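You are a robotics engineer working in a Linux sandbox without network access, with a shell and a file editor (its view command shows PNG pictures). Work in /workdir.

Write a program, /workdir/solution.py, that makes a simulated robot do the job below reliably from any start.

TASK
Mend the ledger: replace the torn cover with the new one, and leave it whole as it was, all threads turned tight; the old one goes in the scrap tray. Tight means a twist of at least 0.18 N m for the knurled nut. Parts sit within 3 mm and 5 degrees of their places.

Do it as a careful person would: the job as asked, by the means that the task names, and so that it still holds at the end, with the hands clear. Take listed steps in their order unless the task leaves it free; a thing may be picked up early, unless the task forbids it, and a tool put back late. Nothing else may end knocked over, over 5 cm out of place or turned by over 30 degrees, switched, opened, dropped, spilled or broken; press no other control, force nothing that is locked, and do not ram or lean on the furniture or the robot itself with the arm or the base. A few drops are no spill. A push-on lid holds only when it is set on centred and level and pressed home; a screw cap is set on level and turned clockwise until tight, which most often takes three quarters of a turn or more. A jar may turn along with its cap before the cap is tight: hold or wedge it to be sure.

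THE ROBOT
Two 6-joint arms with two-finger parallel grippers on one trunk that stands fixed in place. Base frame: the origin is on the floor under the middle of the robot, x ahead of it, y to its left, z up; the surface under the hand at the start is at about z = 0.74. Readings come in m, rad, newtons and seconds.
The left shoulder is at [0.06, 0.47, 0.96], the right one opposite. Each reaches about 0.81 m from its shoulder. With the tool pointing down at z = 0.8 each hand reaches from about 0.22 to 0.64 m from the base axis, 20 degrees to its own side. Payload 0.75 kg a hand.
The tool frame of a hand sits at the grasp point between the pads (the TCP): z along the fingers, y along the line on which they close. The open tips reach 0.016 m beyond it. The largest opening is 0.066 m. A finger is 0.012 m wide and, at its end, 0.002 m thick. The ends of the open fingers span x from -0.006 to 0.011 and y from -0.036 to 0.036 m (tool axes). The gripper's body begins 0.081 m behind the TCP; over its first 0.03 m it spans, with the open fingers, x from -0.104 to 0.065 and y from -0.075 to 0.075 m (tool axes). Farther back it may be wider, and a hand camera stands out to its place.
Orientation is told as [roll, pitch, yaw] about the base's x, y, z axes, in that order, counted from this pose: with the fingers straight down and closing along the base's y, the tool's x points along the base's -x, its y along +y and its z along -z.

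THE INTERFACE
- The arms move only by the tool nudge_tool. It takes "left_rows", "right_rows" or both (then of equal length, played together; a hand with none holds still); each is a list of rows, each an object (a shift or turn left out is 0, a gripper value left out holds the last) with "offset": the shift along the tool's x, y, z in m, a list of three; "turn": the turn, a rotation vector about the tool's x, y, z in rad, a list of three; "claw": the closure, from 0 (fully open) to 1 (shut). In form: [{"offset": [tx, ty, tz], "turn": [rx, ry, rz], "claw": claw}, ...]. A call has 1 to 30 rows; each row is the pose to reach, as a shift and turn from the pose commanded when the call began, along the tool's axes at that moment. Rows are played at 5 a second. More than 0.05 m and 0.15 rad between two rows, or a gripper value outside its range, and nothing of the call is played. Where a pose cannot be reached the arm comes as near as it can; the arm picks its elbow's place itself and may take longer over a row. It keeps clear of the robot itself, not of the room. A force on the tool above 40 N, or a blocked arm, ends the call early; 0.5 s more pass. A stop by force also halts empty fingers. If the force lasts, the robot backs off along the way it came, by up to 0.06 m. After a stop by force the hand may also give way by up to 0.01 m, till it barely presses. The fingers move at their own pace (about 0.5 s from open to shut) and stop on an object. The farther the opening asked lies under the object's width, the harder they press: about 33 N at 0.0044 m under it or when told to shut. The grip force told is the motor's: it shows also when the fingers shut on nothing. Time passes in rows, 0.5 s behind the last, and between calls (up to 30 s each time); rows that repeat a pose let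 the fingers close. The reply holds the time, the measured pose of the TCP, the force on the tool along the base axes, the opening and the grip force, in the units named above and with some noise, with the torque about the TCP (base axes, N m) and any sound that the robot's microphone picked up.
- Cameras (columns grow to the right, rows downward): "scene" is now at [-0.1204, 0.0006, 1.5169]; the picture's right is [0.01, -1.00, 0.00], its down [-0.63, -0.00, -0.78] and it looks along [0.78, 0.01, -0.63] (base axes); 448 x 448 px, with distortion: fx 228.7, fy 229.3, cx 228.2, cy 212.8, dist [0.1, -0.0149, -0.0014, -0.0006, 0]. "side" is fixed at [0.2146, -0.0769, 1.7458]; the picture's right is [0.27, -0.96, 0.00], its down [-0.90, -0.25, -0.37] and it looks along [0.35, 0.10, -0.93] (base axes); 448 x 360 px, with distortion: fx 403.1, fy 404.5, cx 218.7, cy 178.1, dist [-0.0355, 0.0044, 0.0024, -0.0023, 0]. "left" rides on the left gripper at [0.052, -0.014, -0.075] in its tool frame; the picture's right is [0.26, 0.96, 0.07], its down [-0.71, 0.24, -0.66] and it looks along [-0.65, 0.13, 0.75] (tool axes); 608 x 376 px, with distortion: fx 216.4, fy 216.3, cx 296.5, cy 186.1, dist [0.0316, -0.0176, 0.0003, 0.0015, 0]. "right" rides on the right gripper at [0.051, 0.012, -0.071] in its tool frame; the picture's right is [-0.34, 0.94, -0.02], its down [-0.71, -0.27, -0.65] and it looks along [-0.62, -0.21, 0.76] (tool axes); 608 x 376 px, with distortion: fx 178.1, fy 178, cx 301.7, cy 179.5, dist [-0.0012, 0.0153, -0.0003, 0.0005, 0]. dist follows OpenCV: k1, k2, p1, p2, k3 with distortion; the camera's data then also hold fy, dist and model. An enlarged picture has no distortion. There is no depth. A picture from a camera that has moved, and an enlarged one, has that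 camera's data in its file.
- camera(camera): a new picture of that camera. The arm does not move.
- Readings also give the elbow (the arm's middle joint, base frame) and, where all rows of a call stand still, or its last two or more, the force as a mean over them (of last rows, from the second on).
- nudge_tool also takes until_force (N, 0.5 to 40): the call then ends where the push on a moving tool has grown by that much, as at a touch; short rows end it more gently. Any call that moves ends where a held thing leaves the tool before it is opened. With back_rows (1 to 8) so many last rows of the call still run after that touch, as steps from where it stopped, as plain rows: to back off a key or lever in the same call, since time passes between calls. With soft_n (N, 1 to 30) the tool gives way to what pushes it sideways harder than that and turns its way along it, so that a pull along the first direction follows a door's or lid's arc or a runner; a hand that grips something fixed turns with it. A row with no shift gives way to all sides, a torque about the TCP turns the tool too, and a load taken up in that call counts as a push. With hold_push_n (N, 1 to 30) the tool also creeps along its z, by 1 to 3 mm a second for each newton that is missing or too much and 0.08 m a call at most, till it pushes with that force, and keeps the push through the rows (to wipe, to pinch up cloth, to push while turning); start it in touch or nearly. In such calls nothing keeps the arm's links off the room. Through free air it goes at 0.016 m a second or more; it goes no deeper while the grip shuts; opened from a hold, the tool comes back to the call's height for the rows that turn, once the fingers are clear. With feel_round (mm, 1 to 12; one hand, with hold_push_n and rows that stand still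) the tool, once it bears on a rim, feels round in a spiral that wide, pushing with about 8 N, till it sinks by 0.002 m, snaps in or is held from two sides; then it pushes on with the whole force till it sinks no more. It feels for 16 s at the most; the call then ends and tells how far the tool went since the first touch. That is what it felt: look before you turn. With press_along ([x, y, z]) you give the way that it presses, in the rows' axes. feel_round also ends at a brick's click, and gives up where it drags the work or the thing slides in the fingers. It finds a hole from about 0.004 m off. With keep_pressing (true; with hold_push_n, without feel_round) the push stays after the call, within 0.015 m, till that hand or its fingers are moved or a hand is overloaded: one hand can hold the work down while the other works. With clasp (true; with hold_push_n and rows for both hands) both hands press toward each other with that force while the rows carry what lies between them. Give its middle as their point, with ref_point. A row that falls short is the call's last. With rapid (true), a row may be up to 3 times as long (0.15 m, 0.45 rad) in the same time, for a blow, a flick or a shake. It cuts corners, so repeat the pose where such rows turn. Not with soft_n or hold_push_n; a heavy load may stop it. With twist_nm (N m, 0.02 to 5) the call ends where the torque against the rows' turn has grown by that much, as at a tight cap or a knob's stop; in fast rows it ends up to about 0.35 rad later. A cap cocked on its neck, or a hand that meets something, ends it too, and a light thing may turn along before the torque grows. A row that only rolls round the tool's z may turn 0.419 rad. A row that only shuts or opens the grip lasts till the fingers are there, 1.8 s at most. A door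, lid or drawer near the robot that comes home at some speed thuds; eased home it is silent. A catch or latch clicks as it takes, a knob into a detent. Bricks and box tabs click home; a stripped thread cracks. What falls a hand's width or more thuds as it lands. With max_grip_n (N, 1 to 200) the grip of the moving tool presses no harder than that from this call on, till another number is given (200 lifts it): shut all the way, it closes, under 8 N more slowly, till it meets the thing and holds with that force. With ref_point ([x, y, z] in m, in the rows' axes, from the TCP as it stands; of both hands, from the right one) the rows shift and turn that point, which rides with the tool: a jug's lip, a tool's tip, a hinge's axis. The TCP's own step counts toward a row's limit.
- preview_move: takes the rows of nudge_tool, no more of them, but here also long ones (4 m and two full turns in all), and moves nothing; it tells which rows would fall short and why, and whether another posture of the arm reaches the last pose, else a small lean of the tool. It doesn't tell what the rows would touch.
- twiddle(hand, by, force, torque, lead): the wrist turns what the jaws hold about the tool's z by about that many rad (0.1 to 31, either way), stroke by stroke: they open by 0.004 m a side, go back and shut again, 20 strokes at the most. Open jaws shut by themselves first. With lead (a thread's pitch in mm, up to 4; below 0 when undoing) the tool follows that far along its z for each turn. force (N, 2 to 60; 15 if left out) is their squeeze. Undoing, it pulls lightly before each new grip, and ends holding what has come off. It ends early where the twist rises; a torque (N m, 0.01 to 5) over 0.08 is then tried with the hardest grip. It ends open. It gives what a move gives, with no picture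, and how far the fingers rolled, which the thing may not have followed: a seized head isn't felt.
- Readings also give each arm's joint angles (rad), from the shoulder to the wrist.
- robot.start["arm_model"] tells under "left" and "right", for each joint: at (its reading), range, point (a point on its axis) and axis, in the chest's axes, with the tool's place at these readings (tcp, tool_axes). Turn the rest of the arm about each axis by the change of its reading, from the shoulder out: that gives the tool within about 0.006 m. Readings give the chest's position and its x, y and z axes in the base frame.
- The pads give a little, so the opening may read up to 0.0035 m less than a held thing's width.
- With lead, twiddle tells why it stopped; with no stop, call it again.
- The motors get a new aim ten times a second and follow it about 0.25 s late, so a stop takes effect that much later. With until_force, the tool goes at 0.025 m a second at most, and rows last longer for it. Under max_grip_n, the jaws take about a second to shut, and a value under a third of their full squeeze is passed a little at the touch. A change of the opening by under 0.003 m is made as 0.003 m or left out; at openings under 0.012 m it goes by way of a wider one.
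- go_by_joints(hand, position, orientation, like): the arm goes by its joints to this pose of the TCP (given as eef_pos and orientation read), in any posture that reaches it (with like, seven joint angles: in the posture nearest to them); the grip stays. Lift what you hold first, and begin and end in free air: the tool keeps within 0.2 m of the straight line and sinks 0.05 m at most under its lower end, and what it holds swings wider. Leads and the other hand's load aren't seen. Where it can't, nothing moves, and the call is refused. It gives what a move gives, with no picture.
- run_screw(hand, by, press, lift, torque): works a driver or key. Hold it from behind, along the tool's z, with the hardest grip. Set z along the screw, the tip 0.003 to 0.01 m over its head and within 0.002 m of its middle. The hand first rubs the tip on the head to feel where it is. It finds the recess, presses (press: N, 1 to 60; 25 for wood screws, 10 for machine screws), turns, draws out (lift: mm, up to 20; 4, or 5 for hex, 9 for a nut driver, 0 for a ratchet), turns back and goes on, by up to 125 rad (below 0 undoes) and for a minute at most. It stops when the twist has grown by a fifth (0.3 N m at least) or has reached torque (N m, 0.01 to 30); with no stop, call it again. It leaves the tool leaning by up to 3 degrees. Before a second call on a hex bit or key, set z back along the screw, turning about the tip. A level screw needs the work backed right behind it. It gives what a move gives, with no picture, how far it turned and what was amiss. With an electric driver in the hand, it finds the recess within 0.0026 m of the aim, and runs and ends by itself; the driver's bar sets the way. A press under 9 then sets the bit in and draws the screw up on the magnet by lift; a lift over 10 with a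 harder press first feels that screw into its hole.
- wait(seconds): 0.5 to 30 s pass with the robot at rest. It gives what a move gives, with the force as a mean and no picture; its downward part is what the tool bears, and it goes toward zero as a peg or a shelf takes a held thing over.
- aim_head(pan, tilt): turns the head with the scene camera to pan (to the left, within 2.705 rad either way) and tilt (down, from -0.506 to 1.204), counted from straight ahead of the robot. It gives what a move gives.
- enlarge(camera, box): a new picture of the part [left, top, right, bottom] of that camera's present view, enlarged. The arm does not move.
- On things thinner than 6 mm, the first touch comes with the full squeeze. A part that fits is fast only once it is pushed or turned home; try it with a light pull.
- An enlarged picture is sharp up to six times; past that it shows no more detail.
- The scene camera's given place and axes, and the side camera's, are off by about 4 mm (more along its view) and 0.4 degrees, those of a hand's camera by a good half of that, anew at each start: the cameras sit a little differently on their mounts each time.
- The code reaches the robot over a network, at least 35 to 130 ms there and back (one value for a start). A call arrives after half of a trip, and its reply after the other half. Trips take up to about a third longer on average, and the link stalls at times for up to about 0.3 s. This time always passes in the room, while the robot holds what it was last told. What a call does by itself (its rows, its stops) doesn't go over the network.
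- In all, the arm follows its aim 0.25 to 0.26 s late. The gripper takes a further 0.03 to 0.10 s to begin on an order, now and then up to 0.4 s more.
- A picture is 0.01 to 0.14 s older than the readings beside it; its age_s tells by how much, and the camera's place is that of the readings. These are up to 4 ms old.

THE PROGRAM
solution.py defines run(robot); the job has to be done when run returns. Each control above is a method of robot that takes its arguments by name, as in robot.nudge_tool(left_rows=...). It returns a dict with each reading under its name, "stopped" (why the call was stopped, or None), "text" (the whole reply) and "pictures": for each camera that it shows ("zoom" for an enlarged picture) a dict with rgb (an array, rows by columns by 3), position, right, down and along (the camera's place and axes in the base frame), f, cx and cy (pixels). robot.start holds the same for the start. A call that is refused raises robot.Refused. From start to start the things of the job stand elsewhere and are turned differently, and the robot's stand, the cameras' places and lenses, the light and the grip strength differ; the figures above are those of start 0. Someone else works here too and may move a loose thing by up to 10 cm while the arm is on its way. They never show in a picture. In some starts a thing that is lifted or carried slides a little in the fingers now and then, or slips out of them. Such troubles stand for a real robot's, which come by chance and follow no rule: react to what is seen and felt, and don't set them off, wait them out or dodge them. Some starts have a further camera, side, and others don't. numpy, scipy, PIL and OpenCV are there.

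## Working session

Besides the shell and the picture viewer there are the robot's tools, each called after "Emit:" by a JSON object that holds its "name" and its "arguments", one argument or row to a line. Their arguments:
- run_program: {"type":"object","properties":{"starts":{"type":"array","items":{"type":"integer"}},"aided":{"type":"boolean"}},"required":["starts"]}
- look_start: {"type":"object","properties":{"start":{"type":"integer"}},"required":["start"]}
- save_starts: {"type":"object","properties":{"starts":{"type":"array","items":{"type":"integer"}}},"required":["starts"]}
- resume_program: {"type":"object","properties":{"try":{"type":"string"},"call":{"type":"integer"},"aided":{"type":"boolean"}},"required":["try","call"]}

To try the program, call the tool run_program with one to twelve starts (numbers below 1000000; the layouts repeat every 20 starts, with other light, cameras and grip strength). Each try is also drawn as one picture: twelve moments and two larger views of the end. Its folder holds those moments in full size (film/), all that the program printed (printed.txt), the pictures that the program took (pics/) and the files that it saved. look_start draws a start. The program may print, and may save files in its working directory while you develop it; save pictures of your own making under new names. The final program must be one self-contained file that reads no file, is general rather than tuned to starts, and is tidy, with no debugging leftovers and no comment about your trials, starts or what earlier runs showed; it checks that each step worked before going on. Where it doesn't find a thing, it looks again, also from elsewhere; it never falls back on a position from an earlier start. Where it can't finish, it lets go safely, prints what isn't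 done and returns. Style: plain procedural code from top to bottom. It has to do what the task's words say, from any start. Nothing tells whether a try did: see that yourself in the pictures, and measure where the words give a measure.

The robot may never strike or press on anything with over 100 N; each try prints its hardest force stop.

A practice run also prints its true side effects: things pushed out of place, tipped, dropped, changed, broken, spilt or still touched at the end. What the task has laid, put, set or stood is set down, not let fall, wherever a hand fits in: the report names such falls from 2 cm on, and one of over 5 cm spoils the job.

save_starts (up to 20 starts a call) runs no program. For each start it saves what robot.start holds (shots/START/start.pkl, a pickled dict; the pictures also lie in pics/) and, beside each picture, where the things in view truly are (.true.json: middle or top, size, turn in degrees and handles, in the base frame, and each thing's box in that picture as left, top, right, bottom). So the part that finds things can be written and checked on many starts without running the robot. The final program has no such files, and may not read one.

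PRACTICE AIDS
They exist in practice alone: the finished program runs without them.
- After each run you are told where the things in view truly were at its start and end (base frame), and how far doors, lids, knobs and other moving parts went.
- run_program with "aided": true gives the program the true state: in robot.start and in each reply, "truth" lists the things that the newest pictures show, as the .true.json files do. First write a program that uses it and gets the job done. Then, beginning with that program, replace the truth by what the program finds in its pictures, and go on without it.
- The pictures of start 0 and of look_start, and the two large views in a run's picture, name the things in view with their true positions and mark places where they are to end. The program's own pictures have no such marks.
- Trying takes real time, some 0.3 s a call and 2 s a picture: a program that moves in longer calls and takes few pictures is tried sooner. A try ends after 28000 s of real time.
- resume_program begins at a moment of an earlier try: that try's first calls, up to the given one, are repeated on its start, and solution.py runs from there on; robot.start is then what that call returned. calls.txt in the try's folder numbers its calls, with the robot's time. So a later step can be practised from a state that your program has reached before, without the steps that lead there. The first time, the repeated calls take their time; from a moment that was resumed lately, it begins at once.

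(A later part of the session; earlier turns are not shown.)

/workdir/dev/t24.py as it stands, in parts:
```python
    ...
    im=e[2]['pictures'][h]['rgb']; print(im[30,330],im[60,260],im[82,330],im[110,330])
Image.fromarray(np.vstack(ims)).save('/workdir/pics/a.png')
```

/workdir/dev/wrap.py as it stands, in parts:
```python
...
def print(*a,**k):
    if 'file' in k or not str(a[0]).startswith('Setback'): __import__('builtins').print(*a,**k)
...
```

Emit:
{"name": "run_program", "arguments": {
  "starts": [210,310,311,312,313,314,315,316,317,318,319],
  "aided": false
}}

```text
start 210: the program ran to its end; ended at 1179 s after 865 calls; force stops 0; side effects: none; picture: runs/057_start210/film.png
truly, at the start (base frame, m): back board middle [0.497, -0.111, 0.767], turned -98.0 degrees; page section middle [0.497, -0.112, 0.748], turned -98.0 degrees; page section middle [0.497, -0.112, 0.757], turned -98.0 degrees; page section middle [0.497, -0.112, 0.765], turned -98.0 degrees; new cover middle [0.476, -0.186, 0.744], turned -111.0 degrees; knurled nut middle [0.429, -0.163, 0.793], turned 135.0 degrees; knurled nut middle [0.548, -0.179, 0.794], turned 121.0 degrees; torn cover middle [0.497, -0.111, 0.777], turned -98.0 degrees; scrap tray top [0.547, 0.135, 0.74], turned 172.0 degrees; partition middle [0.619, -0.55, 0.82], turned -87.0 degrees; partition middle [0.666, -0.547, 0.82], turned -87.0 degrees; grooved shelf middle [0.464, -0.637, 0.755], turned -87.0 degrees; scrap tray middle [0.547, 0.135, 0.755], turned 172.0 degrees
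truly, at the end (base frame, m): back board middle [0.498, -0.113, 0.763], turned -98.0 degrees; page section middle [0.497, -0.114, 0.744], turned -98.0 degrees; page section middle [0.497, -0.114, 0.753], turned -98.0 degrees; page section middle [0.497, -0.114, 0.761], turned -98.0 degrees; new cover middle [0.499, -0.112, 0.773], turned -98.0 degrees; knurled nut middle [0.43, -0.165, 0.788], turned -79.0 degrees; knurled nut middle [0.549, -0.181, 0.788], turned -110.0 degrees; torn cover middle [0.537, 0.141, 0.748], turned -8.0 degrees; scrap tray top [0.547, 0.135, 0.74], turned 172.0 degrees; guide card middle [0.357, 0.678, 0.79], turned -87.0 degrees; guide card middle [0.355, 0.715, 0.79], turned -87.0 degrees; guide card middle [0.352, 0.751, 0.79], turned -87.0 degrees; grooved shelf middle [0.464, -0.637, 0.755], turned -87.0 degrees; guide card middle [0.35, 0.788, 0.79], turned -87.0 degrees; partition middle [0.619, -0.55, 0.82], turned -87.0 degrees; guide stand middle [0.35, 0.789, 0.749], turned -87.0 degrees

start 310: the program ran to its end; ended at 1285 s after 937 calls; force stops 0; side effects: none; picture: runs/057_start310/film.png
truly, at the start (base frame, m): back board middle [0.497, -0.111, 0.767], turned -98.0 degrees; page section middle [0.497, -0.112, 0.748], turned -98.0 degrees; page section middle [0.497, -0.112, 0.757], turned -98.0 degrees; page section middle [0.497, -0.112, 0.765], turned -98.0 degrees; new cover middle [0.476, -0.186, 0.744], turned -111.0 degrees; knurled nut middle [0.429, -0.163, 0.793], turned 135.0 degrees; knurled nut middle [0.548, -0.179, 0.794], turned 121.0 degrees; torn cover middle [0.497, -0.111, 0.777], turned -98.0 degrees; scrap tray top [0.547, 0.135, 0.74], turned 172.0 degrees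; scrap tray middle [0.547, 0.135, 0.755], turned 172.0 degrees
truly, at the end (base frame, m): back board middle [0.498, -0.106, 0.763], turned -98.0 degrees; page section middle [0.497, -0.108, 0.744], turned -98.0 degrees; page section middle [0.497, -0.108, 0.753], turned -98.0 degrees; page section middle [0.497, -0.108, 0.761], turned -98.0 degrees; new cover middle [0.499, -0.107, 0.773], turned -98.0 degrees; knurled nut middle [0.43, -0.159, 0.788], turned -83.0 degrees; knurled nut middle [0.549, -0.175, 0.788], turned -151.0 degrees; torn cover middle [0.534, 0.152, 0.748], turned -9.0 degrees; scrap tray top [0.547, 0.135, 0.74], turned 172.0 degrees; guide card middle [0.357, 0.678, 0.79], turned -87.0 degrees; guide card middle [0.355, 0.715, 0.79], turned -87.0 degrees; guide card middle [0.352, 0.751, 0.79], turned -87.0 degrees; grooved shelf middle [0.464, -0.637, 0.755], turned -87.0 degrees; guide card middle [0.35, 0.788, 0.79], turned -87.0 degrees; partition middle [0.619, -0.55, 0.82], turned -87.0 degrees; guide stand middle [0.35, 0.789, 0.749], turned -87.0 degrees
Setback: the right hand was stopped: stopped in row 8 (right hand): the held thing left the tool; the commanded pose is now the measured one
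Setback: the right hand was stopped: stopped in row 7 (right hand): the held thing left the tool; the commanded pose is now the measured one

start 311: the program ran to its end; ended at 1320 s after 950 calls; force stops 0; side effects: none; picture: runs/057_start311/film.png
truly, at the start (base frame, m): back board middle [0.452, 0.029, 0.775], turned -85.0 degrees; page section middle [0.452, 0.027, 0.754], turned -85.0 degrees; page section middle [0.452, 0.027, 0.764], turned -85.0 degrees; new cover middle [0.461, -0.142, 0.754], turned -85.0 degrees; knurled nut middle [0.392, -0.043, 0.805], turned 179.0 degrees; knurled nut middle [0.523, -0.032, 0.803], turned -85.0 degrees; torn cover middle [0.452, 0.029, 0.787], turned -85.0 degrees; scrap tray top [0.553, 0.345, 0.75], turned -81.0 degrees; scrap tray middle [0.553, 0.345, 0.764], turned -81.0 degrees
truly, at the end (base frame, m): back board middle [0.452, 0.029, 0.775], turned -85.0 degrees; page section middle [0.452, 0.027, 0.754], turned -85.0 degrees; page section middle [0.452, 0.027, 0.764], turned -85.0 degrees; page section middle [0.452, 0.027, 0.773], turned -85.0 degrees; new cover middle [0.451, 0.028, 0.787], turned -85.0 degrees; knurled nut middle [0.392, -0.044, 0.803], turned -67.0 degrees; knurled nut middle [0.523, -0.033, 0.803], turned 25.0 degrees; torn cover middle [0.555, 0.33, 0.758], turned 99.0 degrees; scrap tray top [0.553, 0.345, 0.75], turned -81.0 degrees; guide card middle [0.407, 0.589, 0.795], turned -94.0 degrees; guide card middle [0.409, 0.622, 0.795], turned -94.0 degrees; guide card middle [0.412, 0.656, 0.795], turned -94.0 degrees; guide card middle [0.414, 0.69, 0.795], turned -94.0 degrees; guide card middle [0.417, 0.724, 0.795], turned -94.0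 degrees; partition middle [0.542, -0.641, 0.828], turned -91.0 degrees; guide stand middle [0.414, 0.691, 0.758], turned -94.0 degrees

start 312: the program ran to its end; ended at 1338 s after 993 calls; force stops 0; side effects: none; picture: runs/057_start312/film.png
truly, at the start (base frame, m): back board middle [0.453, -0.012, 0.767], turned -103.0 degrees; page section middle [0.452, -0.013, 0.748], turned -103.0 degrees; page section middle [0.452, -0.013, 0.757], turned -103.0 degrees; page section middle [0.452, -0.013, 0.765], turned -103.0 degrees; new cover middle [0.408, -0.293, 0.748], turned -93.0 degrees; knurled nut middle [0.38, -0.057, 0.792], turned -103.0 degrees; knurled nut middle [0.497, -0.085, 0.793], turned -158.0 degrees; torn cover middle [0.453, -0.012, 0.777], turned -103.0 degrees; scrap tray top [0.511, 0.241, 0.744], turned -98.0 degrees; scrap tray middle [0.511, 0.241, 0.759], turned -98.0 degrees
truly, at the end (base frame, m): back board middle [0.457, -0.014, 0.767], turned -103.0 degrees; page section middle [0.456, -0.015, 0.748], turned -103.0 degrees; page section middle [0.456, -0.015, 0.757], turned -103.0 degrees; page section middle [0.456, -0.015, 0.765], turned -103.0 degrees; new cover middle [0.457, -0.014, 0.777], turned -103.0 degrees; knurled nut middle [0.385, -0.06, 0.792], turned -73.0 degrees; knurled nut middle [0.502, -0.087, 0.792], turned -155.0 degrees; torn cover middle [0.509, 0.242, 0.752], turned 83.0 degrees; scrap tray top [0.511, 0.241, 0.744], turned -98.0 degrees; guide card middle [0.382, 0.578, 0.797], turned -93.0 degrees; guide card middle [0.384, 0.617, 0.797], turned -93.0 degrees; guide card middle [0.386, 0.656, 0.797], turned -93.0 degrees; guide card middle [0.388, 0.695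, 0.797], turned -93.0 degrees; partition middle [0.513, -0.668, 0.823], turned -93.0 degrees; guide card middle [0.39, 0.734, 0.797], turned -93.0 degrees; guide stand middle [0.388, 0.695, 0.754], turned -93.0 degrees

start 313: the program ran to its end; ended at 1273 s after 919 calls; force stops 0; side effects: none; picture: runs/057_start313/film.png
truly, at the start (base frame, m): back board middle [0.421, -0.034, 0.772], turned -76.0 degrees; page section middle [0.422, -0.035, 0.752], turned -76.0 degrees; page section middle [0.422, -0.035, 0.761], turned -76.0 degrees; new cover middle [0.56, -0.306, 0.752], turned -76.0 degrees; knurled nut middle [0.376, -0.11, 0.798], turned -76.0 degrees; knurled nut middle [0.497, -0.081, 0.799], turned 78.0 degrees; torn cover middle [0.421, -0.034, 0.783], turned -76.0 degrees; scrap tray top [0.407, 0.254, 0.747], turned -88.0 degrees; scrap tray middle [0.407, 0.254, 0.76], turned -88.0 degrees
truly, at the end (base frame, m): back board middle [0.422, -0.035, 0.772], turned -76.0 degrees; page section middle [0.421, -0.036, 0.752], turned -76.0 degrees; page section middle [0.421, -0.036, 0.761], turned -76.0 degrees; page section middle [0.421, -0.036, 0.77], turned -76.0 degrees; new cover middle [0.423, -0.035, 0.783], turned -76.0 degrees; knurled nut middle [0.376, -0.112, 0.798], turned 158.0 degrees; knurled nut middle [0.498, -0.082, 0.798], turned -38.0 degrees; torn cover middle [0.409, 0.252, 0.755], turned 92.0 degrees; scrap tray top [0.407, 0.253, 0.747], turned -88.0 degrees; guide card middle [0.289, 0.517, 0.793], turned -115.0 degrees; guide card middle [0.304, 0.547, 0.793], turned -115.0 degrees; guide card middle [0.318, 0.577, 0.793], turned -115.0 degrees; guide card middle [0.332,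 0.607, 0.793], turned -115.0 degrees; guide card middle [0.346, 0.638, 0.793], turned -115.0 degrees; guide stand middle [0.332, 0.608, 0.756], turned -115.0 degrees; guide card middle [0.36, 0.668, 0.793], turned -115.0 degrees

start 314: the program ran to its end; ended at 1368 s after 1008 calls; force stops 0; side effects: none; picture: runs/057_start314/film.png
truly, at the start (base frame, m): back board middle [0.423, -0.015, 0.779], turned -103.0 degrees; page section middle [0.423, -0.016, 0.76], turned -103.0 degrees; page section middle [0.423, -0.016, 0.769], turned -103.0 degrees; page section middle [0.423, -0.016, 0.777], turned -103.0 degrees; new cover middle [0.457, -0.093, 0.756], turned -92.0 degrees; knurled nut middle [0.353, -0.059, 0.805], turned 12.0 degrees; knurled nut middle [0.466, -0.086, 0.803], turned -103.0 degrees; torn cover middle [0.423, -0.015, 0.789], turned -103.0 degrees; scrap tray top [0.554, 0.24, 0.753], turned -112.0 degrees; scrap tray middle [0.554, 0.24, 0.767], turned -112.0 degrees
truly, at the end (base frame, m): back board middle [0.425, -0.012, 0.775], turned -103.0 degrees; page section middle [0.424, -0.013, 0.757], turned -103.0 degrees; page section middle [0.424, -0.013, 0.765], turned -103.0 degrees; page section middle [0.424, -0.013, 0.774], turned -103.0 degrees; new cover middle [0.425, -0.012, 0.785], turned -103.0 degrees; knurled nut middle [0.355, -0.057, 0.8], turned 124.0 degrees; knurled nut middle [0.468, -0.082, 0.8], turned 24.0 degrees; torn cover middle [0.553, 0.234, 0.76], turned 68.0 degrees; scrap tray top [0.554, 0.24, 0.753], turned -112.0 degrees; grooved shelf middle [0.423, -0.646, 0.769], turned -95.0 degrees; guide card middle [0.502, 0.645, 0.802], turned -94.0 degrees; guide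 card middle [0.505, 0.681, 0.802], turned -94.0 degrees; guide card middle [0.508, 0.717, 0.802], turned -94.0 degrees; partition middle [0.597, -0.613, 0.832], turned -94.0 degrees; guide card middle [0.511, 0.753, 0.802], turned -94.0 degrees; guide card middle [0.513, 0.789, 0.802], turned -94.0 degrees

start 315: the program ran to its end; ended at 1654 s after 1208 calls; force stops 0; side effects: none; picture: runs/057_start315/film.png
truly, at the start (base frame, m): back board middle [0.466, -0.163, 0.76], turned -142.0 degrees; page section middle [0.465, -0.165, 0.741], turned -142.0 degrees; page section middle [0.465, -0.165, 0.75], turned -142.0 degrees; page section middle [0.465, -0.164, 0.758], turned -142.0 degrees; new cover middle [0.445, -0.294, 0.738], turned -104.0 degrees; knurled nut middle [0.383, -0.154, 0.785], turned 51.0 degrees; knurled nut middle [0.456, -0.246, 0.786], turned -142.0 degrees; torn cover middle [0.467, -0.163, 0.77], turned -142.0 degrees; scrap tray top [0.525, 0.177, 0.735], turned -102.0 degrees; scrap tray middle [0.525, 0.177, 0.748], turned -102.0 degrees; partition middle [0.531, -0.655, 0.814], turned -96.0 degrees
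truly, at the end (base frame, m): back board middle [0.469, -0.153, 0.757], turned -128.0 degrees; page section middle [0.468, -0.155, 0.738], turned -128.0 degrees; page section middle [0.468, -0.155, 0.747], turned -128.0 degrees; page section middle [0.468, -0.155, 0.755], turned -128.0 degrees; new cover middle [0.469, -0.154, 0.767], turned -128.0 degrees; knurled nut middle [0.385, -0.164, 0.782], turned -97.0 degrees; knurled nut middle [0.478, -0.237, 0.782], turned 109.0 degrees; torn cover middle [0.522, 0.177, 0.742], turned 78.0 degrees; scrap tray top [0.525, 0.177, 0.735], turned -102.0 degrees; guide card middle [0.464, 0.609, 0.781], turned -96.0 degrees; guide card middle [0.468, 0.643, 0.781], turned -96.0 degrees; guide card middle [0.471, 0.677, 0.781], turned -96.0 degrees; partition middle [0.531, -0.655, 0.814], turned -96.0 degrees; grooved shelf middle [0.363, -0.714, 0.75], turned -96.0 degrees; guide card middle [0.475, 0.711, 0.781], turned -96.0 degrees; guide card middle [0.478, 0.745, 0.781], turned -96.0 degrees
Setback: the right hand was stopped: stopped in row 1 (right hand): the held thing left the tool; the commanded pose is now the measured one
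Setback: the right hand was stopped: stopped in row 10 (right hand): the held thing left the tool; the commanded pose is now the measured one
Setback: the right hand was stopped: stopped in row 5 (right hand): the held thing left the tool; the commanded pose is now the measured one
Setback: the right hand was stopped: stopped in row 15 (right hand): the held thing left the tool; the commanded pose is now the measured one
Setback: the right hand was stopped: stopped in row 8 (right hand): the held thing left the tool; the commanded pose is now the measured one

start 316: the program ran to its end; ended at 1137 s after 829 calls; force stops 0; side effects: none; picture: runs/057_start316/film.png
truly, at the start (base frame, m): back board middle [0.449, -0.043, 0.778], turned -105.0 degrees; page section middle [0.449, -0.045, 0.757], turned -105.0 degrees; page section middle [0.449, -0.045, 0.767], turned -105.0 degrees; page section middle [0.449, -0.045, 0.776], turned -105.0 degrees; new cover middle [0.456, -0.226, 0.754], turned -84.0 degrees; knurled nut middle [0.368, -0.09, 0.807], turned -105.0 degrees; knurled nut middle [0.495, -0.124, 0.808], turned 59.0 degrees; torn cover middle [0.449, -0.043, 0.789], turned -105.0 degrees; scrap tray top [0.449, 0.289, 0.75], turned -98.0 degrees; scrap tray middle [0.449, 0.289, 0.764], turned -98.0 degrees
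truly, at the end (base frame, m): back board middle [0.438, -0.058, 0.776], turned -109.0 degrees; page section middle [0.436, -0.059, 0.755], turned -110.0 degrees; page section middle [0.436, -0.059, 0.764], turned -110.0 degrees; page section middle [0.436, -0.06, 0.774], turned -110.0 degrees; new cover middle [0.437, -0.059, 0.787], turned -109.0 degrees; knurled nut middle [0.353, -0.1, 0.804], turned 166.0 degrees; knurled nut middle [0.477, -0.143, 0.804], turned -23.0 degrees; torn cover middle [0.449, 0.282, 0.759], turned 83.0 degrees; scrap tray top [0.449, 0.289, 0.75], turned -98.0 degrees; guide card middle [0.336, 0.541, 0.8], turned -63.0 degrees; guide card middle [0.319, 0.574, 0.8], turned -63.0 degrees; guide card middle [0.352, 0.509, 0.8], turned -63.0 degrees; guide card middle [0.303, 0.607, 0.8], turned -63.0 degrees; guide card middle [0.286, 0.64, 0.8], turned -63.0 degrees; guide card middle [0.269, 0.673, 0.8], turned -63.0 degrees; guide stand middle [0.302, 0.608, 0.759], turned -63.0 degrees

start 317: the program ran to its end; ended at 1288 s after 961 calls; force stops 0; side effects: none; picture: runs/057_start317/film.png
truly, at the start (base frame, m): back board middle [0.515, -0.082, 0.765], turned -97.0 degrees; page section middle [0.515, -0.084, 0.746], turned -97.0 degrees; page section middle [0.515, -0.084, 0.755], turned -97.0 degrees; page section middle [0.515, -0.084, 0.764], turned -97.0 degrees; new cover middle [0.612, -0.277, 0.745], turned -67.0 degrees; knurled nut middle [0.445, -0.137, 0.793], turned -38.0 degrees; knurled nut middle [0.569, -0.153, 0.792], turned -97.0 degrees; torn cover middle [0.515, -0.082, 0.776], turned -97.0 degrees; scrap tray top [0.518, 0.233, 0.741], turned -61.0 degrees;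 scrap tray middle [0.518, 0.233, 0.755], turned -61.0 degrees; partition middle [0.618, -0.658, 0.82], turned -90.0 degrees
truly, at the end (base frame, m): back board middle [0.515, -0.083, 0.765], turned -97.0 degrees; page section middle [0.514, -0.084, 0.746], turned -97.0 degrees; page section middle [0.514, -0.084, 0.755], turned -97.0 degrees; page section middle [0.515, -0.084, 0.764], turned -97.0 degrees; new cover middle [0.516, -0.083, 0.776], turned -97.0 degrees; knurled nut middle [0.446, -0.139, 0.792], turned -19.0 degrees; knurled nut middle [0.57, -0.154, 0.792], turned -91.0 degrees; torn cover middle [0.522, 0.221, 0.749], turned 119.0 degrees; scrap tray top [0.518, 0.233, 0.741], turned -61.0 degrees; guide card middle [0.424, 0.595, 0.787], turned -90.0 degrees; guide card middle [0.424, 0.629, 0.787], turned -90.0 degrees; guide card middle [0.424, 0.662, 0.787], turned -90.0 degrees; guide card middle [0.424, 0.696, 0.787], turned -90.0 degrees; guide card middle [0.424, 0.73, 0.787], turned -90.0 degrees; guide stand middle [0.424, 0.697, 0.749], turned -90.0 degrees; guide card middle [0.424, 0.764, 0.787], turned -90.0 degrees
Setback: the right hand was stopped: stopped in row 11 (right hand): the held thing left the tool; the commanded pose is now the measured one
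Setback: the second nut isn't where it should be

start 318: the program ran to its end; ended at 1388 s after 988 calls; force stops 0; side effects: none; picture: runs/057_start318/film.png
truly, at the start (base frame, m): back board middle [0.478, -0.204, 0.763], turned -116.0 degrees; page section middle [0.477, -0.206, 0.744], turned -116.0 degrees; page section middle [0.477, -0.205, 0.753], turned -116.0 degrees; page section middle [0.477, -0.205, 0.762], turned -116.0 degrees; new cover middle [0.51, -0.333, 0.74], turned -120.0 degrees; knurled nut middle [0.395, -0.233, 0.792], turned -116.0 degrees; knurled nut middle [0.507, -0.286, 0.793], turned 131.0 degrees; torn cover middle [0.478, -0.203, 0.774], turned -116.0 degrees; scrap tray top [0.465, 0.159, 0.736], turned -119.0 degrees; scrap tray middle [0.465, 0.159, 0.749], turned -119.0 degrees; partition middle [0.474, -0.743, 0.815], turned -96.0 degrees; partition middle [0.519, -0.748, 0.815], turned -96.0 degrees
truly, at the end (base frame, m): back board middle [0.46, -0.209, 0.76], turned -122.0 degrees; page section middle [0.46, -0.21, 0.74], turned -122.0 degrees; page section middle [0.46, -0.21, 0.749], turned -122.0 degrees; page section middle [0.46, -0.21, 0.758], turned -122.0 degrees; new cover middle [0.459, -0.208, 0.771], turned -122.0 degrees; knurled nut middle [0.374, -0.23, 0.786], turned 161.0 degrees; knurled nut middle [0.48, -0.295, 0.786], turned 53.0 degrees; torn cover middle [0.462, 0.155, 0.744], turned 60.0 degrees; scrap tray top [0.465, 0.159, 0.736], turned -119.0 degrees; guide card middle [0.402, 0.512, 0.787], turned -96.0 degrees; guide card middle [0.406, 0.549, 0.787], turned -96.0 degrees; guide card middle [0.409, 0.586, 0.787], turned -96.0 degrees; guide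 card middle [0.413, 0.624, 0.787], turned -96.0 degrees; guide card middle [0.417, 0.661, 0.787], turned -96.0 degrees; guide stand middle [0.413, 0.625, 0.745], turned -96.0 degrees; guide card middle [0.42, 0.698, 0.787], turned -96.0 degrees

start 319: the program ran to its end; ended at 1151 s after 850 calls; force stops 0; side effects: none; picture: runs/057_start319/film.png
truly, at the start (base frame, m): back board middle [0.423, 0.062, 0.772], turned -93.0 degrees; page section middle [0.423, 0.061, 0.752], turned -93.0 degrees; page section middle [0.423, 0.061, 0.761], turned -93.0 degrees; page section middle [0.423, 0.061, 0.77], turned -93.0 degrees; new cover middle [0.58, -0.249, 0.752], turned -83.0 degrees; knurled nut middle [0.358, 0.004, 0.8], turned 123.0 degrees; knurled nut middle [0.481, -0.004, 0.799], turned -169.0 degrees; torn cover middle [0.423, 0.062, 0.783], turned -93.0 degrees; scrap tray top [0.481, 0.324, 0.748], turned -84.0 degrees; scrap tray middle [0.481, 0.324, 0.76], turned -84.0 degrees; guide card middle [0.464, 0.591, 0.8], turned -102.0 degrees
truly, at the end (base frame, m): back board middle [0.423, 0.061, 0.772], turned -94.0 degrees; page section middle [0.423, 0.059, 0.752], turned -94.0 degrees; page section middle [0.423, 0.059, 0.761], turned -94.0 degrees; page section middle [0.423, 0.059, 0.77], turned -93.0 degrees; new cover middle [0.423, 0.061, 0.783], turned -93.0 degrees; knurled nut middle [0.357, 0.003, 0.798], turned -116.0 degrees; knurled nut middle [0.48, -0.006, 0.798], turned -45.0 degrees; torn cover middle [0.483, 0.322, 0.756], turned 96.0 degrees; scrap tray top [0.481, 0.324, 0.748], turned -84.0 degrees; guide card middle [0.464, 0.591, 0.8], turned -102.0 degrees; guide card middle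 [0.472, 0.628, 0.8], turned -102.0 degrees; grooved shelf middle [0.356, -0.696, 0.765], turned -107.0 degrees; partition middle [0.534, -0.617, 0.827], turned -95.0 degrees; guide card middle [0.48, 0.665, 0.8], turned -102.0 degrees; guide card middle [0.488, 0.702, 0.8], turned -102.0 degrees; partition middle [0.58, -0.621, 0.827], turned -95.0 degrees
```

Emit:
{"name": "run_program", "arguments": {
  "starts": [320,321,322,323,324,325,326,327,328,329],
  "aided": false
}}

```text
start 320: the program ran to its end; ended at 1330 s after 977 calls; force stops 0; side effects: none; picture: runs/058_start320/film.png
truly, at the start (base frame, m): back board middle [0.547, -0.125, 0.772], turned -79.0 degrees; page section middle [0.547, -0.127, 0.751], turned -79.0 degrees; page section middle [0.547, -0.127, 0.76], turned -79.0 degrees; new cover middle [0.577, -0.276, 0.748], turned -85.0 degrees; knurled nut middle [0.495, -0.201, 0.801], turned -79.0 degrees; knurled nut middle [0.623, -0.177, 0.802], turned -144.0 degrees; torn cover middle [0.547, -0.125, 0.783], turned -79.0 degrees; scrap tray top [0.544, 0.266, 0.743], turned -95.0 degrees
truly, at the end (base frame, m): back board middle [0.549, -0.128, 0.769], turned -80.0 degrees; page section middle [0.549, -0.13, 0.749], turned -80.0 degrees; page section middle [0.549, -0.13, 0.758], turned -80.0 degrees; page section middle [0.549, -0.129, 0.767], turned -80.0 degrees; new cover middle [0.549, -0.127, 0.781], turned -80.0 degrees; knurled nut middle [0.496, -0.205, 0.797], turned -110.0 degrees; knurled nut middle [0.625, -0.181, 0.797], turned -180.0 degrees; torn cover middle [0.545, 0.254, 0.752], turned 86.0 degrees; scrap tray top [0.544, 0.266, 0.743], turned -95.0 degrees; guide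 card middle [0.465, 0.54, 0.795], turned -90.0 degrees; guide card middle [0.465, 0.577, 0.795], turned -90.0 degrees; guide card middle [0.465, 0.615, 0.795], turned -90.0 degrees; guide card middle [0.465, 0.652, 0.795], turned -90.0 degrees; guide card middle [0.465, 0.69, 0.795], turned -90.0 degrees; guide stand middle [0.465, 0.654, 0.753], turned -90.0 degrees; guide card middle [0.465, 0.727, 0.795], turned -90.0 degrees
Setback: the second nut isn't where it should be

start 321: the program ran to its end; ended at 1356 s after 992 calls; force stops 0; side effects: none; picture: runs/058_start321/film.png
truly, at the start (base frame, m): back board middle [0.448, -0.148, 0.781], turned -113.0 degrees; page section middle [0.448, -0.15, 0.76], turned -113.0 degrees; page section middle [0.448, -0.15, 0.77], turned -113.0 degrees; page section middle [0.448, -0.149, 0.779], turned -113.0 degrees; new cover middle [0.499, -0.337, 0.757], turned -84.0 degrees; knurled nut middle [0.361, -0.184, 0.812], turned -163.0 degrees; knurled nut middle [0.483, -0.236, 0.813], turned 130.0 degrees; torn cover middle [0.448, -0.148, 0.793], turned -113.0 degrees; scrap tray top [0.491, 0.244, 0.752], turned -102.0 degrees; scrap tray middle [0.491, 0.244, 0.766], turned -102.0 degrees; partition middle [0.477, -0.712, 0.831], turned -96.0 degrees; partition middle [0.523, -0.718, 0.831], turned -96.0 degrees
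truly, at the end (base frame, m): back board middle [0.443, -0.161, 0.779], turned -114.0 degrees; page section middle [0.442, -0.162, 0.758], turned -114.0 degrees; page section middle [0.442, -0.162, 0.767], turned -114.0 degrees; page section middle [0.442, -0.161, 0.777], turned -114.0 degrees; new cover middle [0.442, -0.161, 0.79], turned -114.0 degrees; knurled nut middle [0.354, -0.196, 0.807], turned 157.0 degrees; knurled nut middle [0.476, -0.249, 0.807], turned 85.0 degrees; torn cover middle [0.491, 0.236, 0.761], turned 79.0 degrees; scrap tray top [0.491, 0.244, 0.752], turned -102.0 degrees; guide card middle [0.426, 0.557, 0.798], turned -96.0 degrees; guide card middle [0.43, 0.591, 0.798], turned -96.0 degrees; guide card middle [0.433, 0.624, 0.798], turned -96.0 degrees; guide card middle [0.437, 0.657, 0.798], turned -96.0 degrees; guide card middle [0.441, 0.69, 0.798], turned -96.0 degrees; partition middle [0.477, -0.712, 0.831], turned -96.0 degrees; guide stand middle [0.437, 0.658, 0.761], turned -96.0 degrees

start 322: the program ran to its end; ended at 1271 s after 947 calls; force stops 0; side effects: none; picture: runs/058_start322/film.png
truly, at the start (base frame, m): back board middle [0.519, -0.246, 0.779], turned -79.0 degrees; page section middle [0.519, -0.248, 0.759], turned -79.0 degrees; page section middle [0.519, -0.248, 0.769], turned -79.0 degrees; new cover middle [0.616, -0.31, 0.755], turned -102.0 degrees; knurled nut middle [0.469, -0.321, 0.806], turned -79.0 degrees; knurled nut middle [0.593, -0.297, 0.807], turned 30.0 degrees; torn cover middle [0.519, -0.246, 0.79], turned -79.0 degrees; scrap tray top [0.484, 0.165, 0.751], turned -66.0 degrees; scrap tray middle [0.484, 0.165, 0.765], turned -66.0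 degrees; grooved shelf middle [0.45, -0.675, 0.767], turned -102.0 degrees; partition middle [0.626, -0.646, 0.831], turned -89.0 degrees
truly, at the end (base frame, m): back board middle [0.498, -0.255, 0.775], turned -88.0 degrees; page section middle [0.498, -0.256, 0.755], turned -88.0 degrees; page section middle [0.498, -0.256, 0.764], turned -88.0 degrees; page section middle [0.498, -0.256, 0.774], turned -88.0 degrees; new cover middle [0.499, -0.256, 0.786], turned -88.0 degrees; knurled nut middle [0.437, -0.321, 0.802], turned -99.0 degrees; knurled nut middle [0.563, -0.317, 0.802], turned 7.0 degrees; torn cover middle [0.488, 0.153, 0.759], turned 114.0 degrees; scrap tray top [0.484, 0.165, 0.751], turned -66.0 degrees; guide card middle [0.405, 0.602, 0.796], turned -89.0 degrees; guide card middle [0.404, 0.636, 0.796], turned -89.0 degrees; guide card middle [0.403, 0.669, 0.796], turned -89.0 degrees; guide card middle [0.403, 0.702, 0.796], turned -89.0 degrees; guide card middle [0.402, 0.736, 0.796], turned -89.0 degrees; guide stand middle [0.403, 0.704, 0.759], turned -89.0 degrees; grooved shelf middle [0.45, -0.675, 0.767], turned -102.0 degrees
Setback: the right hand was stopped: stopped in row 9 (right hand): the held thing left the tool; the commanded pose is now the measured one
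Setback: the right hand was stopped: stopped in row 8 (right hand): the held thing left the tool; the commanded pose is now the measured one

start 323: the program ran to its end; ended at 1247 s after 901 calls; force stops 0; side effects: none; picture: runs/058_start323/film.png
truly, at the start (base frame, m): back board middle [0.493, -0.123, 0.775], turned -76.0 degrees; page section middle [0.494, -0.125, 0.754], turned -76.0 degrees; page section middle [0.494, -0.125, 0.763], turned -76.0 degrees; page section middle [0.494, -0.125, 0.773], turned -76.0 degrees; new cover middle [0.497, -0.22, 0.749], turned -69.0 degrees; knurled nut middle [0.446, -0.203, 0.802], turned -76.0 degrees; knurled nut middle [0.573, -0.172, 0.802], turned -76.0 degrees; torn cover middle [0.493, -0.123, 0.786], turned -76.0 degrees; scrap tray top [0.462, 0.215, 0.745], turned -71.0 degrees; scrap tray middle [0.462, 0.215, 0.758], turned -71.0 degrees; partition middle [0.661, -0.637, 0.825], turned -84.0 degrees
truly, at the end (base frame, m): back board middle [0.495, -0.125, 0.771], turned -77.0 degrees; page section middle [0.495, -0.126, 0.75], turned -77.0 degrees; page section middle [0.495, -0.126, 0.759], turned -77.0 degrees; page section middle [0.496, -0.126, 0.769], turned -77.0 degrees; new cover middle [0.495, -0.125, 0.782], turned -77.0 degrees; knurled nut middle [0.447, -0.205, 0.798], turned 149.0 degrees; knurled nut middle [0.574, -0.175, 0.798], turned 143.0 degrees; torn cover middle [0.467, 0.206, 0.753], turned 109.0 degrees; scrap tray top [0.462, 0.215, 0.745], turned -71.0 degrees; guide card middle [0.332, 0.578, 0.794], turned -84.0 degrees; guide card middle [0.328, 0.613, 0.794], turned -84.0 degrees; guide card middle [0.324, 0.649, 0.794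], turned -84.0 degrees; guide card middle [0.32, 0.684, 0.794], turned -84.0 degrees; guide card middle [0.316, 0.72, 0.794], turned -84.0 degrees; guide stand middle [0.32, 0.686, 0.754], turned -84.0 degrees; guide card middle [0.312, 0.756, 0.794], turned -84.0 degrees

start 324: the program ran to its end; ended at 1177 s after 870 calls; force stops 15, the hardest at 42 N; side effects: none; picture: runs/058_start324/film.png
truly, at the start (base frame, m): back board middle [0.414, -0.066, 0.775], turned -82.0 degrees; page section middle [0.415, -0.067, 0.756], turned -82.0 degrees; page section middle [0.415, -0.067, 0.765], turned -82.0 degrees; new cover middle [0.452, -0.14, 0.751], turned -73.0 degrees; knurled nut middle [0.362, -0.135, 0.803], turned -74.0 degrees; knurled nut middle [0.483, -0.119, 0.803], turned -148.0 degrees; torn cover middle [0.414, -0.066, 0.786], turned -82.0 degrees; scrap tray top [0.434, 0.426, 0.748], turned -62.0 degrees; scrap tray middle [0.434, 0.426, 0.762], turned -62.0 degrees
truly, at the end (base frame, m): back board middle [0.4, -0.101, 0.771], turned -92.0 degrees; page section middle [0.399, -0.103, 0.752], turned -92.0 degrees; page section middle [0.399, -0.103, 0.761], turned -92.0 degrees; page section middle [0.399, -0.103, 0.77], turned -92.0 degrees; new cover middle [0.4, -0.102, 0.782], turned -91.0 degrees; knurled nut middle [0.337, -0.162, 0.797], turned 122.0 degrees; knurled nut middle [0.603, -0.437, 0.751], turned 64.0 degrees; torn cover middle [0.438, 0.418, 0.756], turned 119.0 degrees; scrap tray top [0.434, 0.426, 0.748], turned -62.0 degrees; partition middle [0.643, -0.53, 0.828], turned -84.0 degrees; partition middle [0.685, -0.526, 0.827], turned -84.0 degrees; partition middle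 [0.652, -0.665, 0.828], turned -85.0 degrees; partition stand middle [0.668, -0.596, 0.756], turned -84.0 degrees; grooved shelf middle [0.469, -0.602, 0.764], turned -82.0 degrees; guide card middle [0.32, 0.692, 0.795], turned -84.0 degrees; guide card middle [0.316, 0.726, 0.795], turned -84.0 degrees
limit at 40 N (the readings are from after the stop); the commanded pose is now the measured one
Setback: the right hand was stopped: stopped (right hand): the force on the tool passed its limit at 40 N (the readings are from after the stop); the commanded pose is now the measured one
Setback: the right hand was stopped: stopped (right hand): the force on the tool passed its limit at 40 N (the readings are from after the stop); the commanded pose is now the measured one
Setback: the right hand was stopped: stopped (right hand): the force on the tool passed its limit at 40 N (the readings are from after the stop); the commanded pose is now the measured one
Setback: the right hand was stopped: stopped (right hand): the force on the tool passed its limit at 40 N (the readings are from after the stop); the commanded pose is now the measured one
Setback: the right hand was stopped: stopped (right hand): the force on the tool passed its limit at 40 N (the readings are from after the stop); the commanded pose is now the measured one
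Setback: the right hand was stopped: stopped (right hand): the force on the tool passed its limit at 40 N (the readings are from after the stop); the commanded pose is now the measured one
Setback: the right hand was stopped: stopped (right hand): the force on the tool passed its limit at 40 N (the readings are from after the stop); the commanded pose is now the measured one
Setback: the right hand was stopped: stopped (right hand): the force on the tool passed its limit at 40 N (the readings are from after the stop); the commanded pose is now the measured one
Setback: the right hand was stopped: stopped (right hand): the force on the tool passed its limit at 40 N (the readings are from after the stop); the commanded pose is now the measured one
Setback: the right hand was stopped: stopped (right hand): the force on the tool passed its limit at 40 N (the readings are from after the stop); the commanded pose is now the measured one
Setback: the right hand was stopped: stopped (right hand): the force on the tool passed its limit at 40 N (the readings are from after the stop); the commanded pose is now the measured one
Setback: the right hand was stopped: stopped (right hand): the force on the tool passed its limit at 40 N (the readings are from after the stop); the commanded pose is now the measured one
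Not done: screwing the second nut tight, retightening the first nut, retightening the second nut, putting the ledger back in its place

start 325: the program ran to its end; ended at 1376 s after 969 calls; force stops 0; side effects: none; picture: runs/058_start325/film.png
truly, at the start (base frame, m): back board middle [0.462, -0.11, 0.765], turned -84.0 degrees; page section middle [0.462, -0.111, 0.744], turned -84.0 degrees; page section middle [0.462, -0.111, 0.754], turned -84.0 degrees; page section middle [0.462, -0.111, 0.763], turned -84.0 degrees; new cover middle [0.495, -0.151, 0.74], turned -89.0 degrees; knurled nut middle [0.405, -0.181, 0.794], turned 179.0 degrees; knurled nut middle [0.533, -0.168, 0.792], turned -84.0 degrees; torn cover middle [0.462, -0.11, 0.776], turned -84.0 degrees; scrap tray top [0.462, 0.22, 0.736], turned -72.0 degrees; scrap tray middle [0.462, 0.22, 0.75], turned -72.0 degrees; partition middle [0.673, -0.598, 0.813], turned -84.0 degrees
truly, at the end (base frame, m): back board middle [0.459, -0.11, 0.761], turned -84.0 degrees; page section middle [0.459, -0.111, 0.74], turned -84.0 degrees; page section middle [0.459, -0.111, 0.75], turned -84.0 degrees; page section middle [0.459, -0.111, 0.759], turned -84.0 degrees; new cover middle [0.46, -0.109, 0.772], turned -83.0 degrees; knurled nut middle [0.403, -0.181, 0.788], turned 122.0 degrees; knurled nut middle [0.53, -0.167, 0.788], turned -138.0 degrees; torn cover middle [0.462, 0.212, 0.744], turned 108.0 degrees; scrap tray top [0.462, 0.22, 0.736], turned -72.0 degrees; guide card middle [0.355, 0.624, 0.786], turned -84.0 degrees; guide card middle [0.352, 0.661, 0.786], turned -84.0 degrees; guide card middle [0.348, 0.698, 0.786], turned -84.0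 degrees; guide card middle [0.344, 0.735, 0.786], turned -84.0 degrees; guide card middle [0.341, 0.772, 0.786], turned -84.0 degrees; guide stand middle [0.344, 0.736, 0.745], turned -84.0 degrees; guide card middle [0.337, 0.808, 0.786], turned -84.0 degrees

start 326: the program ran to its end; ended at 1296 s after 936 calls; force stops 0; side effects: none; picture: runs/058_start326/film.png
truly, at the start (base frame, m): back board middle [0.437, -0.03, 0.778], turned -74.0 degrees; page section middle [0.438, -0.032, 0.758], turned -74.0 degrees; page section middle [0.438, -0.032, 0.767], turned -74.0 degrees; page section middle [0.438, -0.031, 0.776], turned -74.0 degrees; new cover middle [0.434, -0.175, 0.755], turned -75.0 degrees; knurled nut middle [0.395, -0.107, 0.807], turned -34.0 degrees; knurled nut middle [0.514, -0.073, 0.806], turned 74.0 degrees; torn cover middle [0.437, -0.03, 0.789], turned -74.0 degrees; scrap tray top [0.567, 0.321, 0.751], turned -100.0 degrees; scrap tray middle [0.567, 0.321, 0.764], turned -100.0 degrees; leaflet middle [0.756, -0.077, 0.871], turned -106.0 degrees
truly, at the end (base frame, m): back board middle [0.439, -0.029, 0.776], turned -74.0 degrees; page section middle [0.439, -0.03, 0.756], turned -74.0 degrees; page section middle [0.439, -0.03, 0.765], turned -74.0 degrees; page section middle [0.439, -0.03, 0.774], turned -74.0 degrees; new cover middle [0.439, -0.03, 0.786], turned -74.0 degrees; knurled nut middle [0.397, -0.107, 0.802], turned -111.0 degrees; knurled nut middle [0.516, -0.072, 0.802], turned 12.0 degrees; torn cover middle [0.569, 0.315, 0.759], turned 81.0 degrees; scrap tray top [0.567, 0.321, 0.751], turned -100.0 degrees; guide card middle [0.445, 0.643, 0.804], turned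 -95.0 degrees; partition middle [0.527, -0.61, 0.829], turned -95.0 degrees; guide card middle [0.448, 0.682, 0.804], turned -95.0 degrees; grooved shelf middle [0.352, -0.702, 0.768], turned -102.0 degrees; guide card middle [0.451, 0.721, 0.804], turned -95.0 degrees; partition middle [0.572, -0.615, 0.829], turned -95.0 degrees; guide card middle [0.455, 0.759, 0.804], turned -95.0 degrees

start 327: the program ran to its end; ended at 1201 s after 888 calls; force stops 0; side effects: none; picture: runs/058_start327/film.png
truly, at the start (base frame, m): back board middle [0.436, -0.129, 0.759], turned -78.0 degrees; page section middle [0.437, -0.131, 0.739], turned -78.0 degrees; page section middle [0.437, -0.131, 0.748], turned -78.0 degrees; page section middle [0.437, -0.131, 0.757], turned -78.0 degrees; new cover middle [0.456, -0.306, 0.738], turned -81.0 degrees; knurled nut middle [0.387, -0.206, 0.787], turned -146.0 degrees; knurled nut middle [0.512, -0.179, 0.786], turned 20.0 degrees; torn cover middle [0.436, -0.129, 0.77], turned -78.0 degrees; scrap tray top [0.489, 0.216, 0.734], turned -89.0 degrees; scrap tray middle [0.489, 0.216, 0.746], turned -89.0 degrees; leaflet middle [0.782, -0.236, 0.863], turned -91.0 degrees; guide card middle [0.414, 0.466, 0.786], turned -93.0 degrees
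truly, at the end (base frame, m): back board middle [0.433, -0.135, 0.759], turned -81.0 degrees; page section middle [0.433, -0.136, 0.739], turned -81.0 degrees; page section middle [0.433, -0.136, 0.748], turned -81.0 degrees; page section middle [0.433, -0.136, 0.757], turned -81.0 degrees; new cover middle [0.432, -0.136, 0.77], turned -81.0 degrees; knurled nut middle [0.379, -0.209, 0.786], turned -162.0 degrees; knurled nut middle [0.506, -0.19, 0.786], turned -21.0 degrees; torn cover middle [0.489, 0.202, 0.742], turned 91.0 degrees; scrap tray top [0.489, 0.216, 0.734], turned -89.0 degrees; guide card middle [0.419, 0.542, 0.786], turned -93.0 degrees; guide card middle [0.416, 0.504, 0.786], turned -93.0 degrees; guide card middle [0.414, 0.466, 0.786], turned -93.0 degrees; guide card middle [0.421, 0.579, 0.786], turned -93.0 degrees; guide card middle [0.423, 0.617, 0.786], turned -93.0 degrees; guide card middle [0.426, 0.655, 0.786], turned -93.0 degrees; guide stand middle [0.421, 0.579, 0.744], turned -93.0 degrees
Setback: the right hand was stopped: stopped in row 7 (right hand): the held thing left the tool; the commanded pose is now the measured one

start 328: the program ran to its end; ended at 1175 s after 839 calls; force stops 0; side effects: none; picture: runs/058_start328/film.png
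truly, at the start (base frame, m): back board middle [0.427, -0.06, 0.763], turned -82.0 degrees; page section middle [0.428, -0.062, 0.743], turned -82.0 degrees; page section middle [0.428, -0.062, 0.752], turned -82.0 degrees; page section middle [0.428, -0.061, 0.761], turned -82.0 degrees; new cover middle [0.532, -0.136, 0.739], turned -73.0 degrees; knurled nut middle [0.372, -0.134, 0.793], turned -82.0 degrees; knurled nut middle [0.502, -0.115, 0.794], turned 54.0 degrees; torn cover middle [0.427, -0.059, 0.775], turned -82.0 degrees; scrap tray top [0.417, 0.276, 0.734], turned -77.0 degrees; scrap tray middle [0.417, 0.276, 0.746], turned -77.0 degrees; partition middle [0.573, -0.565, 0.812], turned -87.0 degrees; partition middle [0.618, -0.561, 0.812], turned -87.0 degrees
truly, at the end (base frame, m): back board middle [0.432, -0.064, 0.76], turned -82.0 degrees; page section middle [0.431, -0.065, 0.739], turned -83.0 degrees; page section middle [0.431, -0.065, 0.748], turned -83.0 degrees; page section middle [0.431, -0.065, 0.758], turned -83.0 degrees; new cover middle [0.432, -0.064, 0.771], turned -82.0 degrees; knurled nut middle [0.376, -0.138, 0.787], turned 80.0 degrees; knurled nut middle [0.505, -0.121, 0.787], turned -139.0 degrees; torn cover middle [0.421, 0.264, 0.742], turned 103.0 degrees; scrap tray top [0.417, 0.276, 0.734], turned -77.0 degrees; guide card middle [0.305, 0.67, 0.783], turned -87.0 degrees; guide card middle [0.303, 0.706, 0.783], turned -87.0 degrees; guide card middle [0.301, 0.742, 0.783], turned -87.0 degrees; grooved shelf middle [0.416, -0.647, 0.751], turned -87.0 degrees; partition middle [0.573, -0.565, 0.812], turned -87.0 degrees; guide card middle [0.299, 0.777, 0.783], turned -87.0 degrees; guide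 stand middle [0.299, 0.779, 0.743], turned -87.0 degrees

start 329: the program ran to its end; ended at 1169 s after 862 calls; force stops 0; side effects: none; picture: runs/058_start329/film.png
truly, at the start (base frame, m): back board middle [0.47, -0.127, 0.763], turned -96.0 degrees; page section middle [0.47, -0.128, 0.744], turned -96.0 degrees; page section middle [0.47, -0.128, 0.753], turned -96.0 degrees; page section middle [0.47, -0.128, 0.761], turned -96.0 degrees; new cover middle [0.444, -0.33, 0.743], turned -79.0 degrees; knurled nut middle [0.403, -0.183, 0.789], turned -96.0 degrees; knurled nut middle [0.525, -0.195, 0.789], turned -96.0 degrees; torn cover middle [0.47, -0.127, 0.774], turned -96.0 degrees; scrap tray top [0.535, 0.224, 0.739], turned -70.0 degrees; scrap tray middle [0.535, 0.224, 0.752], turned -70.0 degrees; partition middle [0.628, -0.638, 0.818], turned -89.0 degrees
truly, at the end (base frame, m): back board middle [0.464, -0.134, 0.763], turned -100.0 degrees; page section middle [0.464, -0.135, 0.744], turned -100.0 degrees; page section middle [0.464, -0.135, 0.753], turned -100.0 degrees; page section middle [0.464, -0.135, 0.761], turned -100.0 degrees; new cover middle [0.464, -0.133, 0.774], turned -100.0 degrees; knurled nut middle [0.393, -0.185, 0.789], turned 105.0 degrees; knurled nut middle [0.514, -0.206, 0.789], turned 117.0 degrees; torn cover middle [0.536, 0.221, 0.747], turned 110.0 degrees; scrap tray top [0.535, 0.224, 0.739], turned -70.0 degrees; guide card middle [0.412, 0.599, 0.793], turned -89.0 degrees; guide card middle [0.412, 0.638, 0.793], turned -89.0 degrees; guide card middle [0.411, 0.677, 0.793], turned -89.0 degrees; guide card middle [0.41, 0.716, 0.793], turned -89.0 degrees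; guide card middle [0.41, 0.755, 0.793], turned -89.0 degrees; guide stand middle [0.41, 0.716, 0.749], turned -89.0 degrees; grooved shelf middle [0.45, -0.713, 0.754], turned -98.0 degrees
```

```bash
cd /workdir/dev; cat > vo.py <<'E'
# vo.py run start : the program's own overview pictures in a row
import sys,glob,cv2,numpy as np,os
d=f'/workdir/runs/{int(sys.argv[1]):03d}_start{sys.argv[2]}/pics/'
F=sorted(glob.glob(d+'*_scene.png'),key=lambda f:int(os.path.basename(f).split('_')[0]))[1:]
T=[]
for f in F:
    im=cv2.imread(f)[150:265,130:370].copy(); cv2.putText(im,os.path.basename(f).split('_')[0],(2,12),0,.45,(0,255,255),1); T.append(im)
while len(T)%5: T.append(T[0]*0)
cv2.imwrite('/workdir/pics/a.png',np.vstack([np.hstack(T[i:i+5]) for i in range(0,len(T),5)])); print(len(F))
E
python vo.py 57 315
```

```text
21
```

View /workdir/pics/a.png

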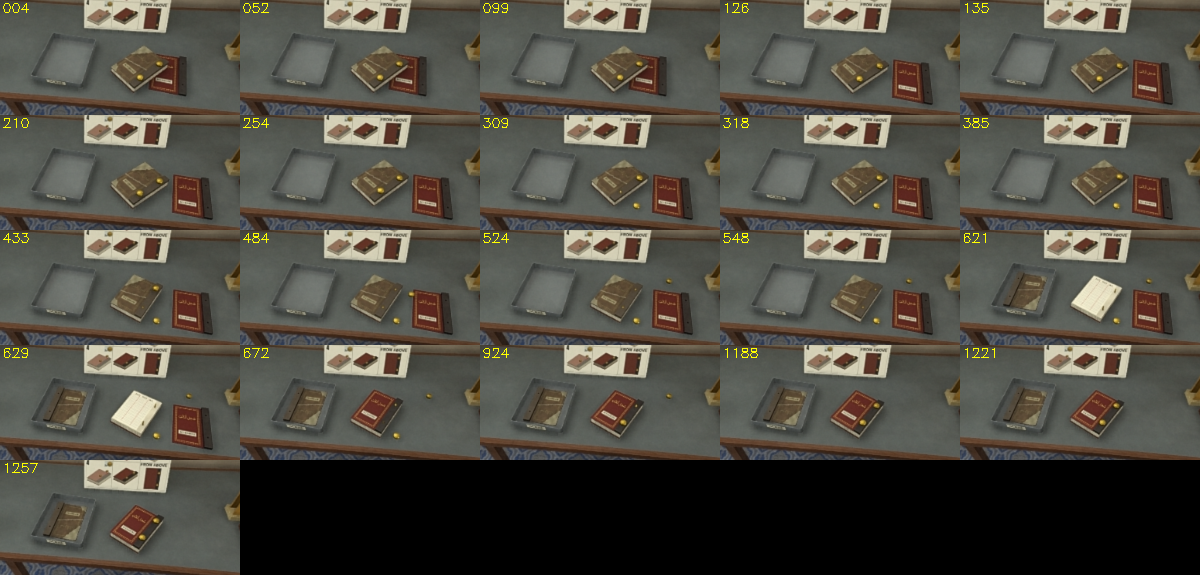

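```bash
cd /workdir/dev
cut -c1-110 /workdir/runs/058_start324/printed.txt | uniq -c; python vo.py 58 324; sed -n '590,680p' /workdir/runs/058_start324/calls.txt | awk '{printf "%s:%s:%s ", $1,$2,substr($4,1,5)}'
```

```text
      1 Setback: the right hand was stopped: stopped in row 22 (right hand): the held thing left the tool; the command
      1 Setback: the right hand was stopped: stopped in row 9 (right hand): the held thing left the tool; the commande
      1 Setback: the second nut isn't where it should be
      1 Setback: the right hand was stopped: stopped (right hand): the force on the tool passed its limit at 42 N (the
     14 Setback: the right hand was stopped: stopped (right hand): the force on the tool passed its limit at 40 N (the
      1 Not done: screwing the second nut tight, retightening the first nut, retightening the second nut, putting the 
30
590:851.5:nudge 591:852.5:nudge 592:853.5:nudge 593:854.9:nudge 594:856.0:nudge 595:857.0:nudge 596:858.0:nudge 597:859.5:nudge 598:860.9:nudge 599:862.4:nudge 600:863.8:nudge 601:865.2:nudge 602:866.7:nudge 603:868.1:nudge 604:869.5:nudge 605:871.0:nudge 606:872.4:nudge 607:873.9:nudge 608:875.3:nudge 609:876.7:nudge 610:878.2:nudge 611:879.6:nudge 612:881.1:nudge 613:882.5:nudge 614:884.0:nudge 615:885.4:nudge 616:886.8:nudge 617:887.8:nudge 618:889.0:nudge 619:890.0:nudge 620:891.1:nudge 621:892.1:nudge 622:893.5:nudge 623:895.0:nudge 624:896.4:nudge 625:897.8:nudge 626:899.2:nudge 627:900.4:nudge 628:905.3:nudge 629:906.4:wait 630:906.5:enlar 631:907.6:nudge 632:908.6:nudge 633:909.6:nudge 634:910.7:nudge 635:911.7:nudge 636:913.3:nudge 637:914.4:nudge 638:915.4:nudge 639:916.4:nudge 640:917.6:nudge 641:918.7:nudge 642:919.7:nudge 643:921.1:nudge 644:922.8:nudge 645:924.2:nudge 646:925.6:nudge 647:926.6:nudge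 648:927.7:nudge 649:928.7:nudge 650:930.1:nudge 651:931.5:nudge 652:933.0:nudge 653:934.5:nudge 654:935.9:nudge 655:937.3:nudge 656:938.8:nudge 657:940.2:nudge 658:941.6:nudge 659:942.7:nudge 660:943.7:nudge 661:944.7:nudge 662:945.8:nudge 663:947.0:nudge 664:948.6:nudge 665:949.7:wait 666:949.8:enlar 667:950.7:go_by 668:952.5:nudge 669:954.5:go_by 670:955.6:aim_h 671:955.8:camer 672:955.9:enlar 673:956.1:enlar 674:956.3:enlar 675:957.0:enlar 676:958.9:nudge 677:961.0:go_by 678:962.8:nudge 679:964.0:wait 680:964.0:enlar 
```

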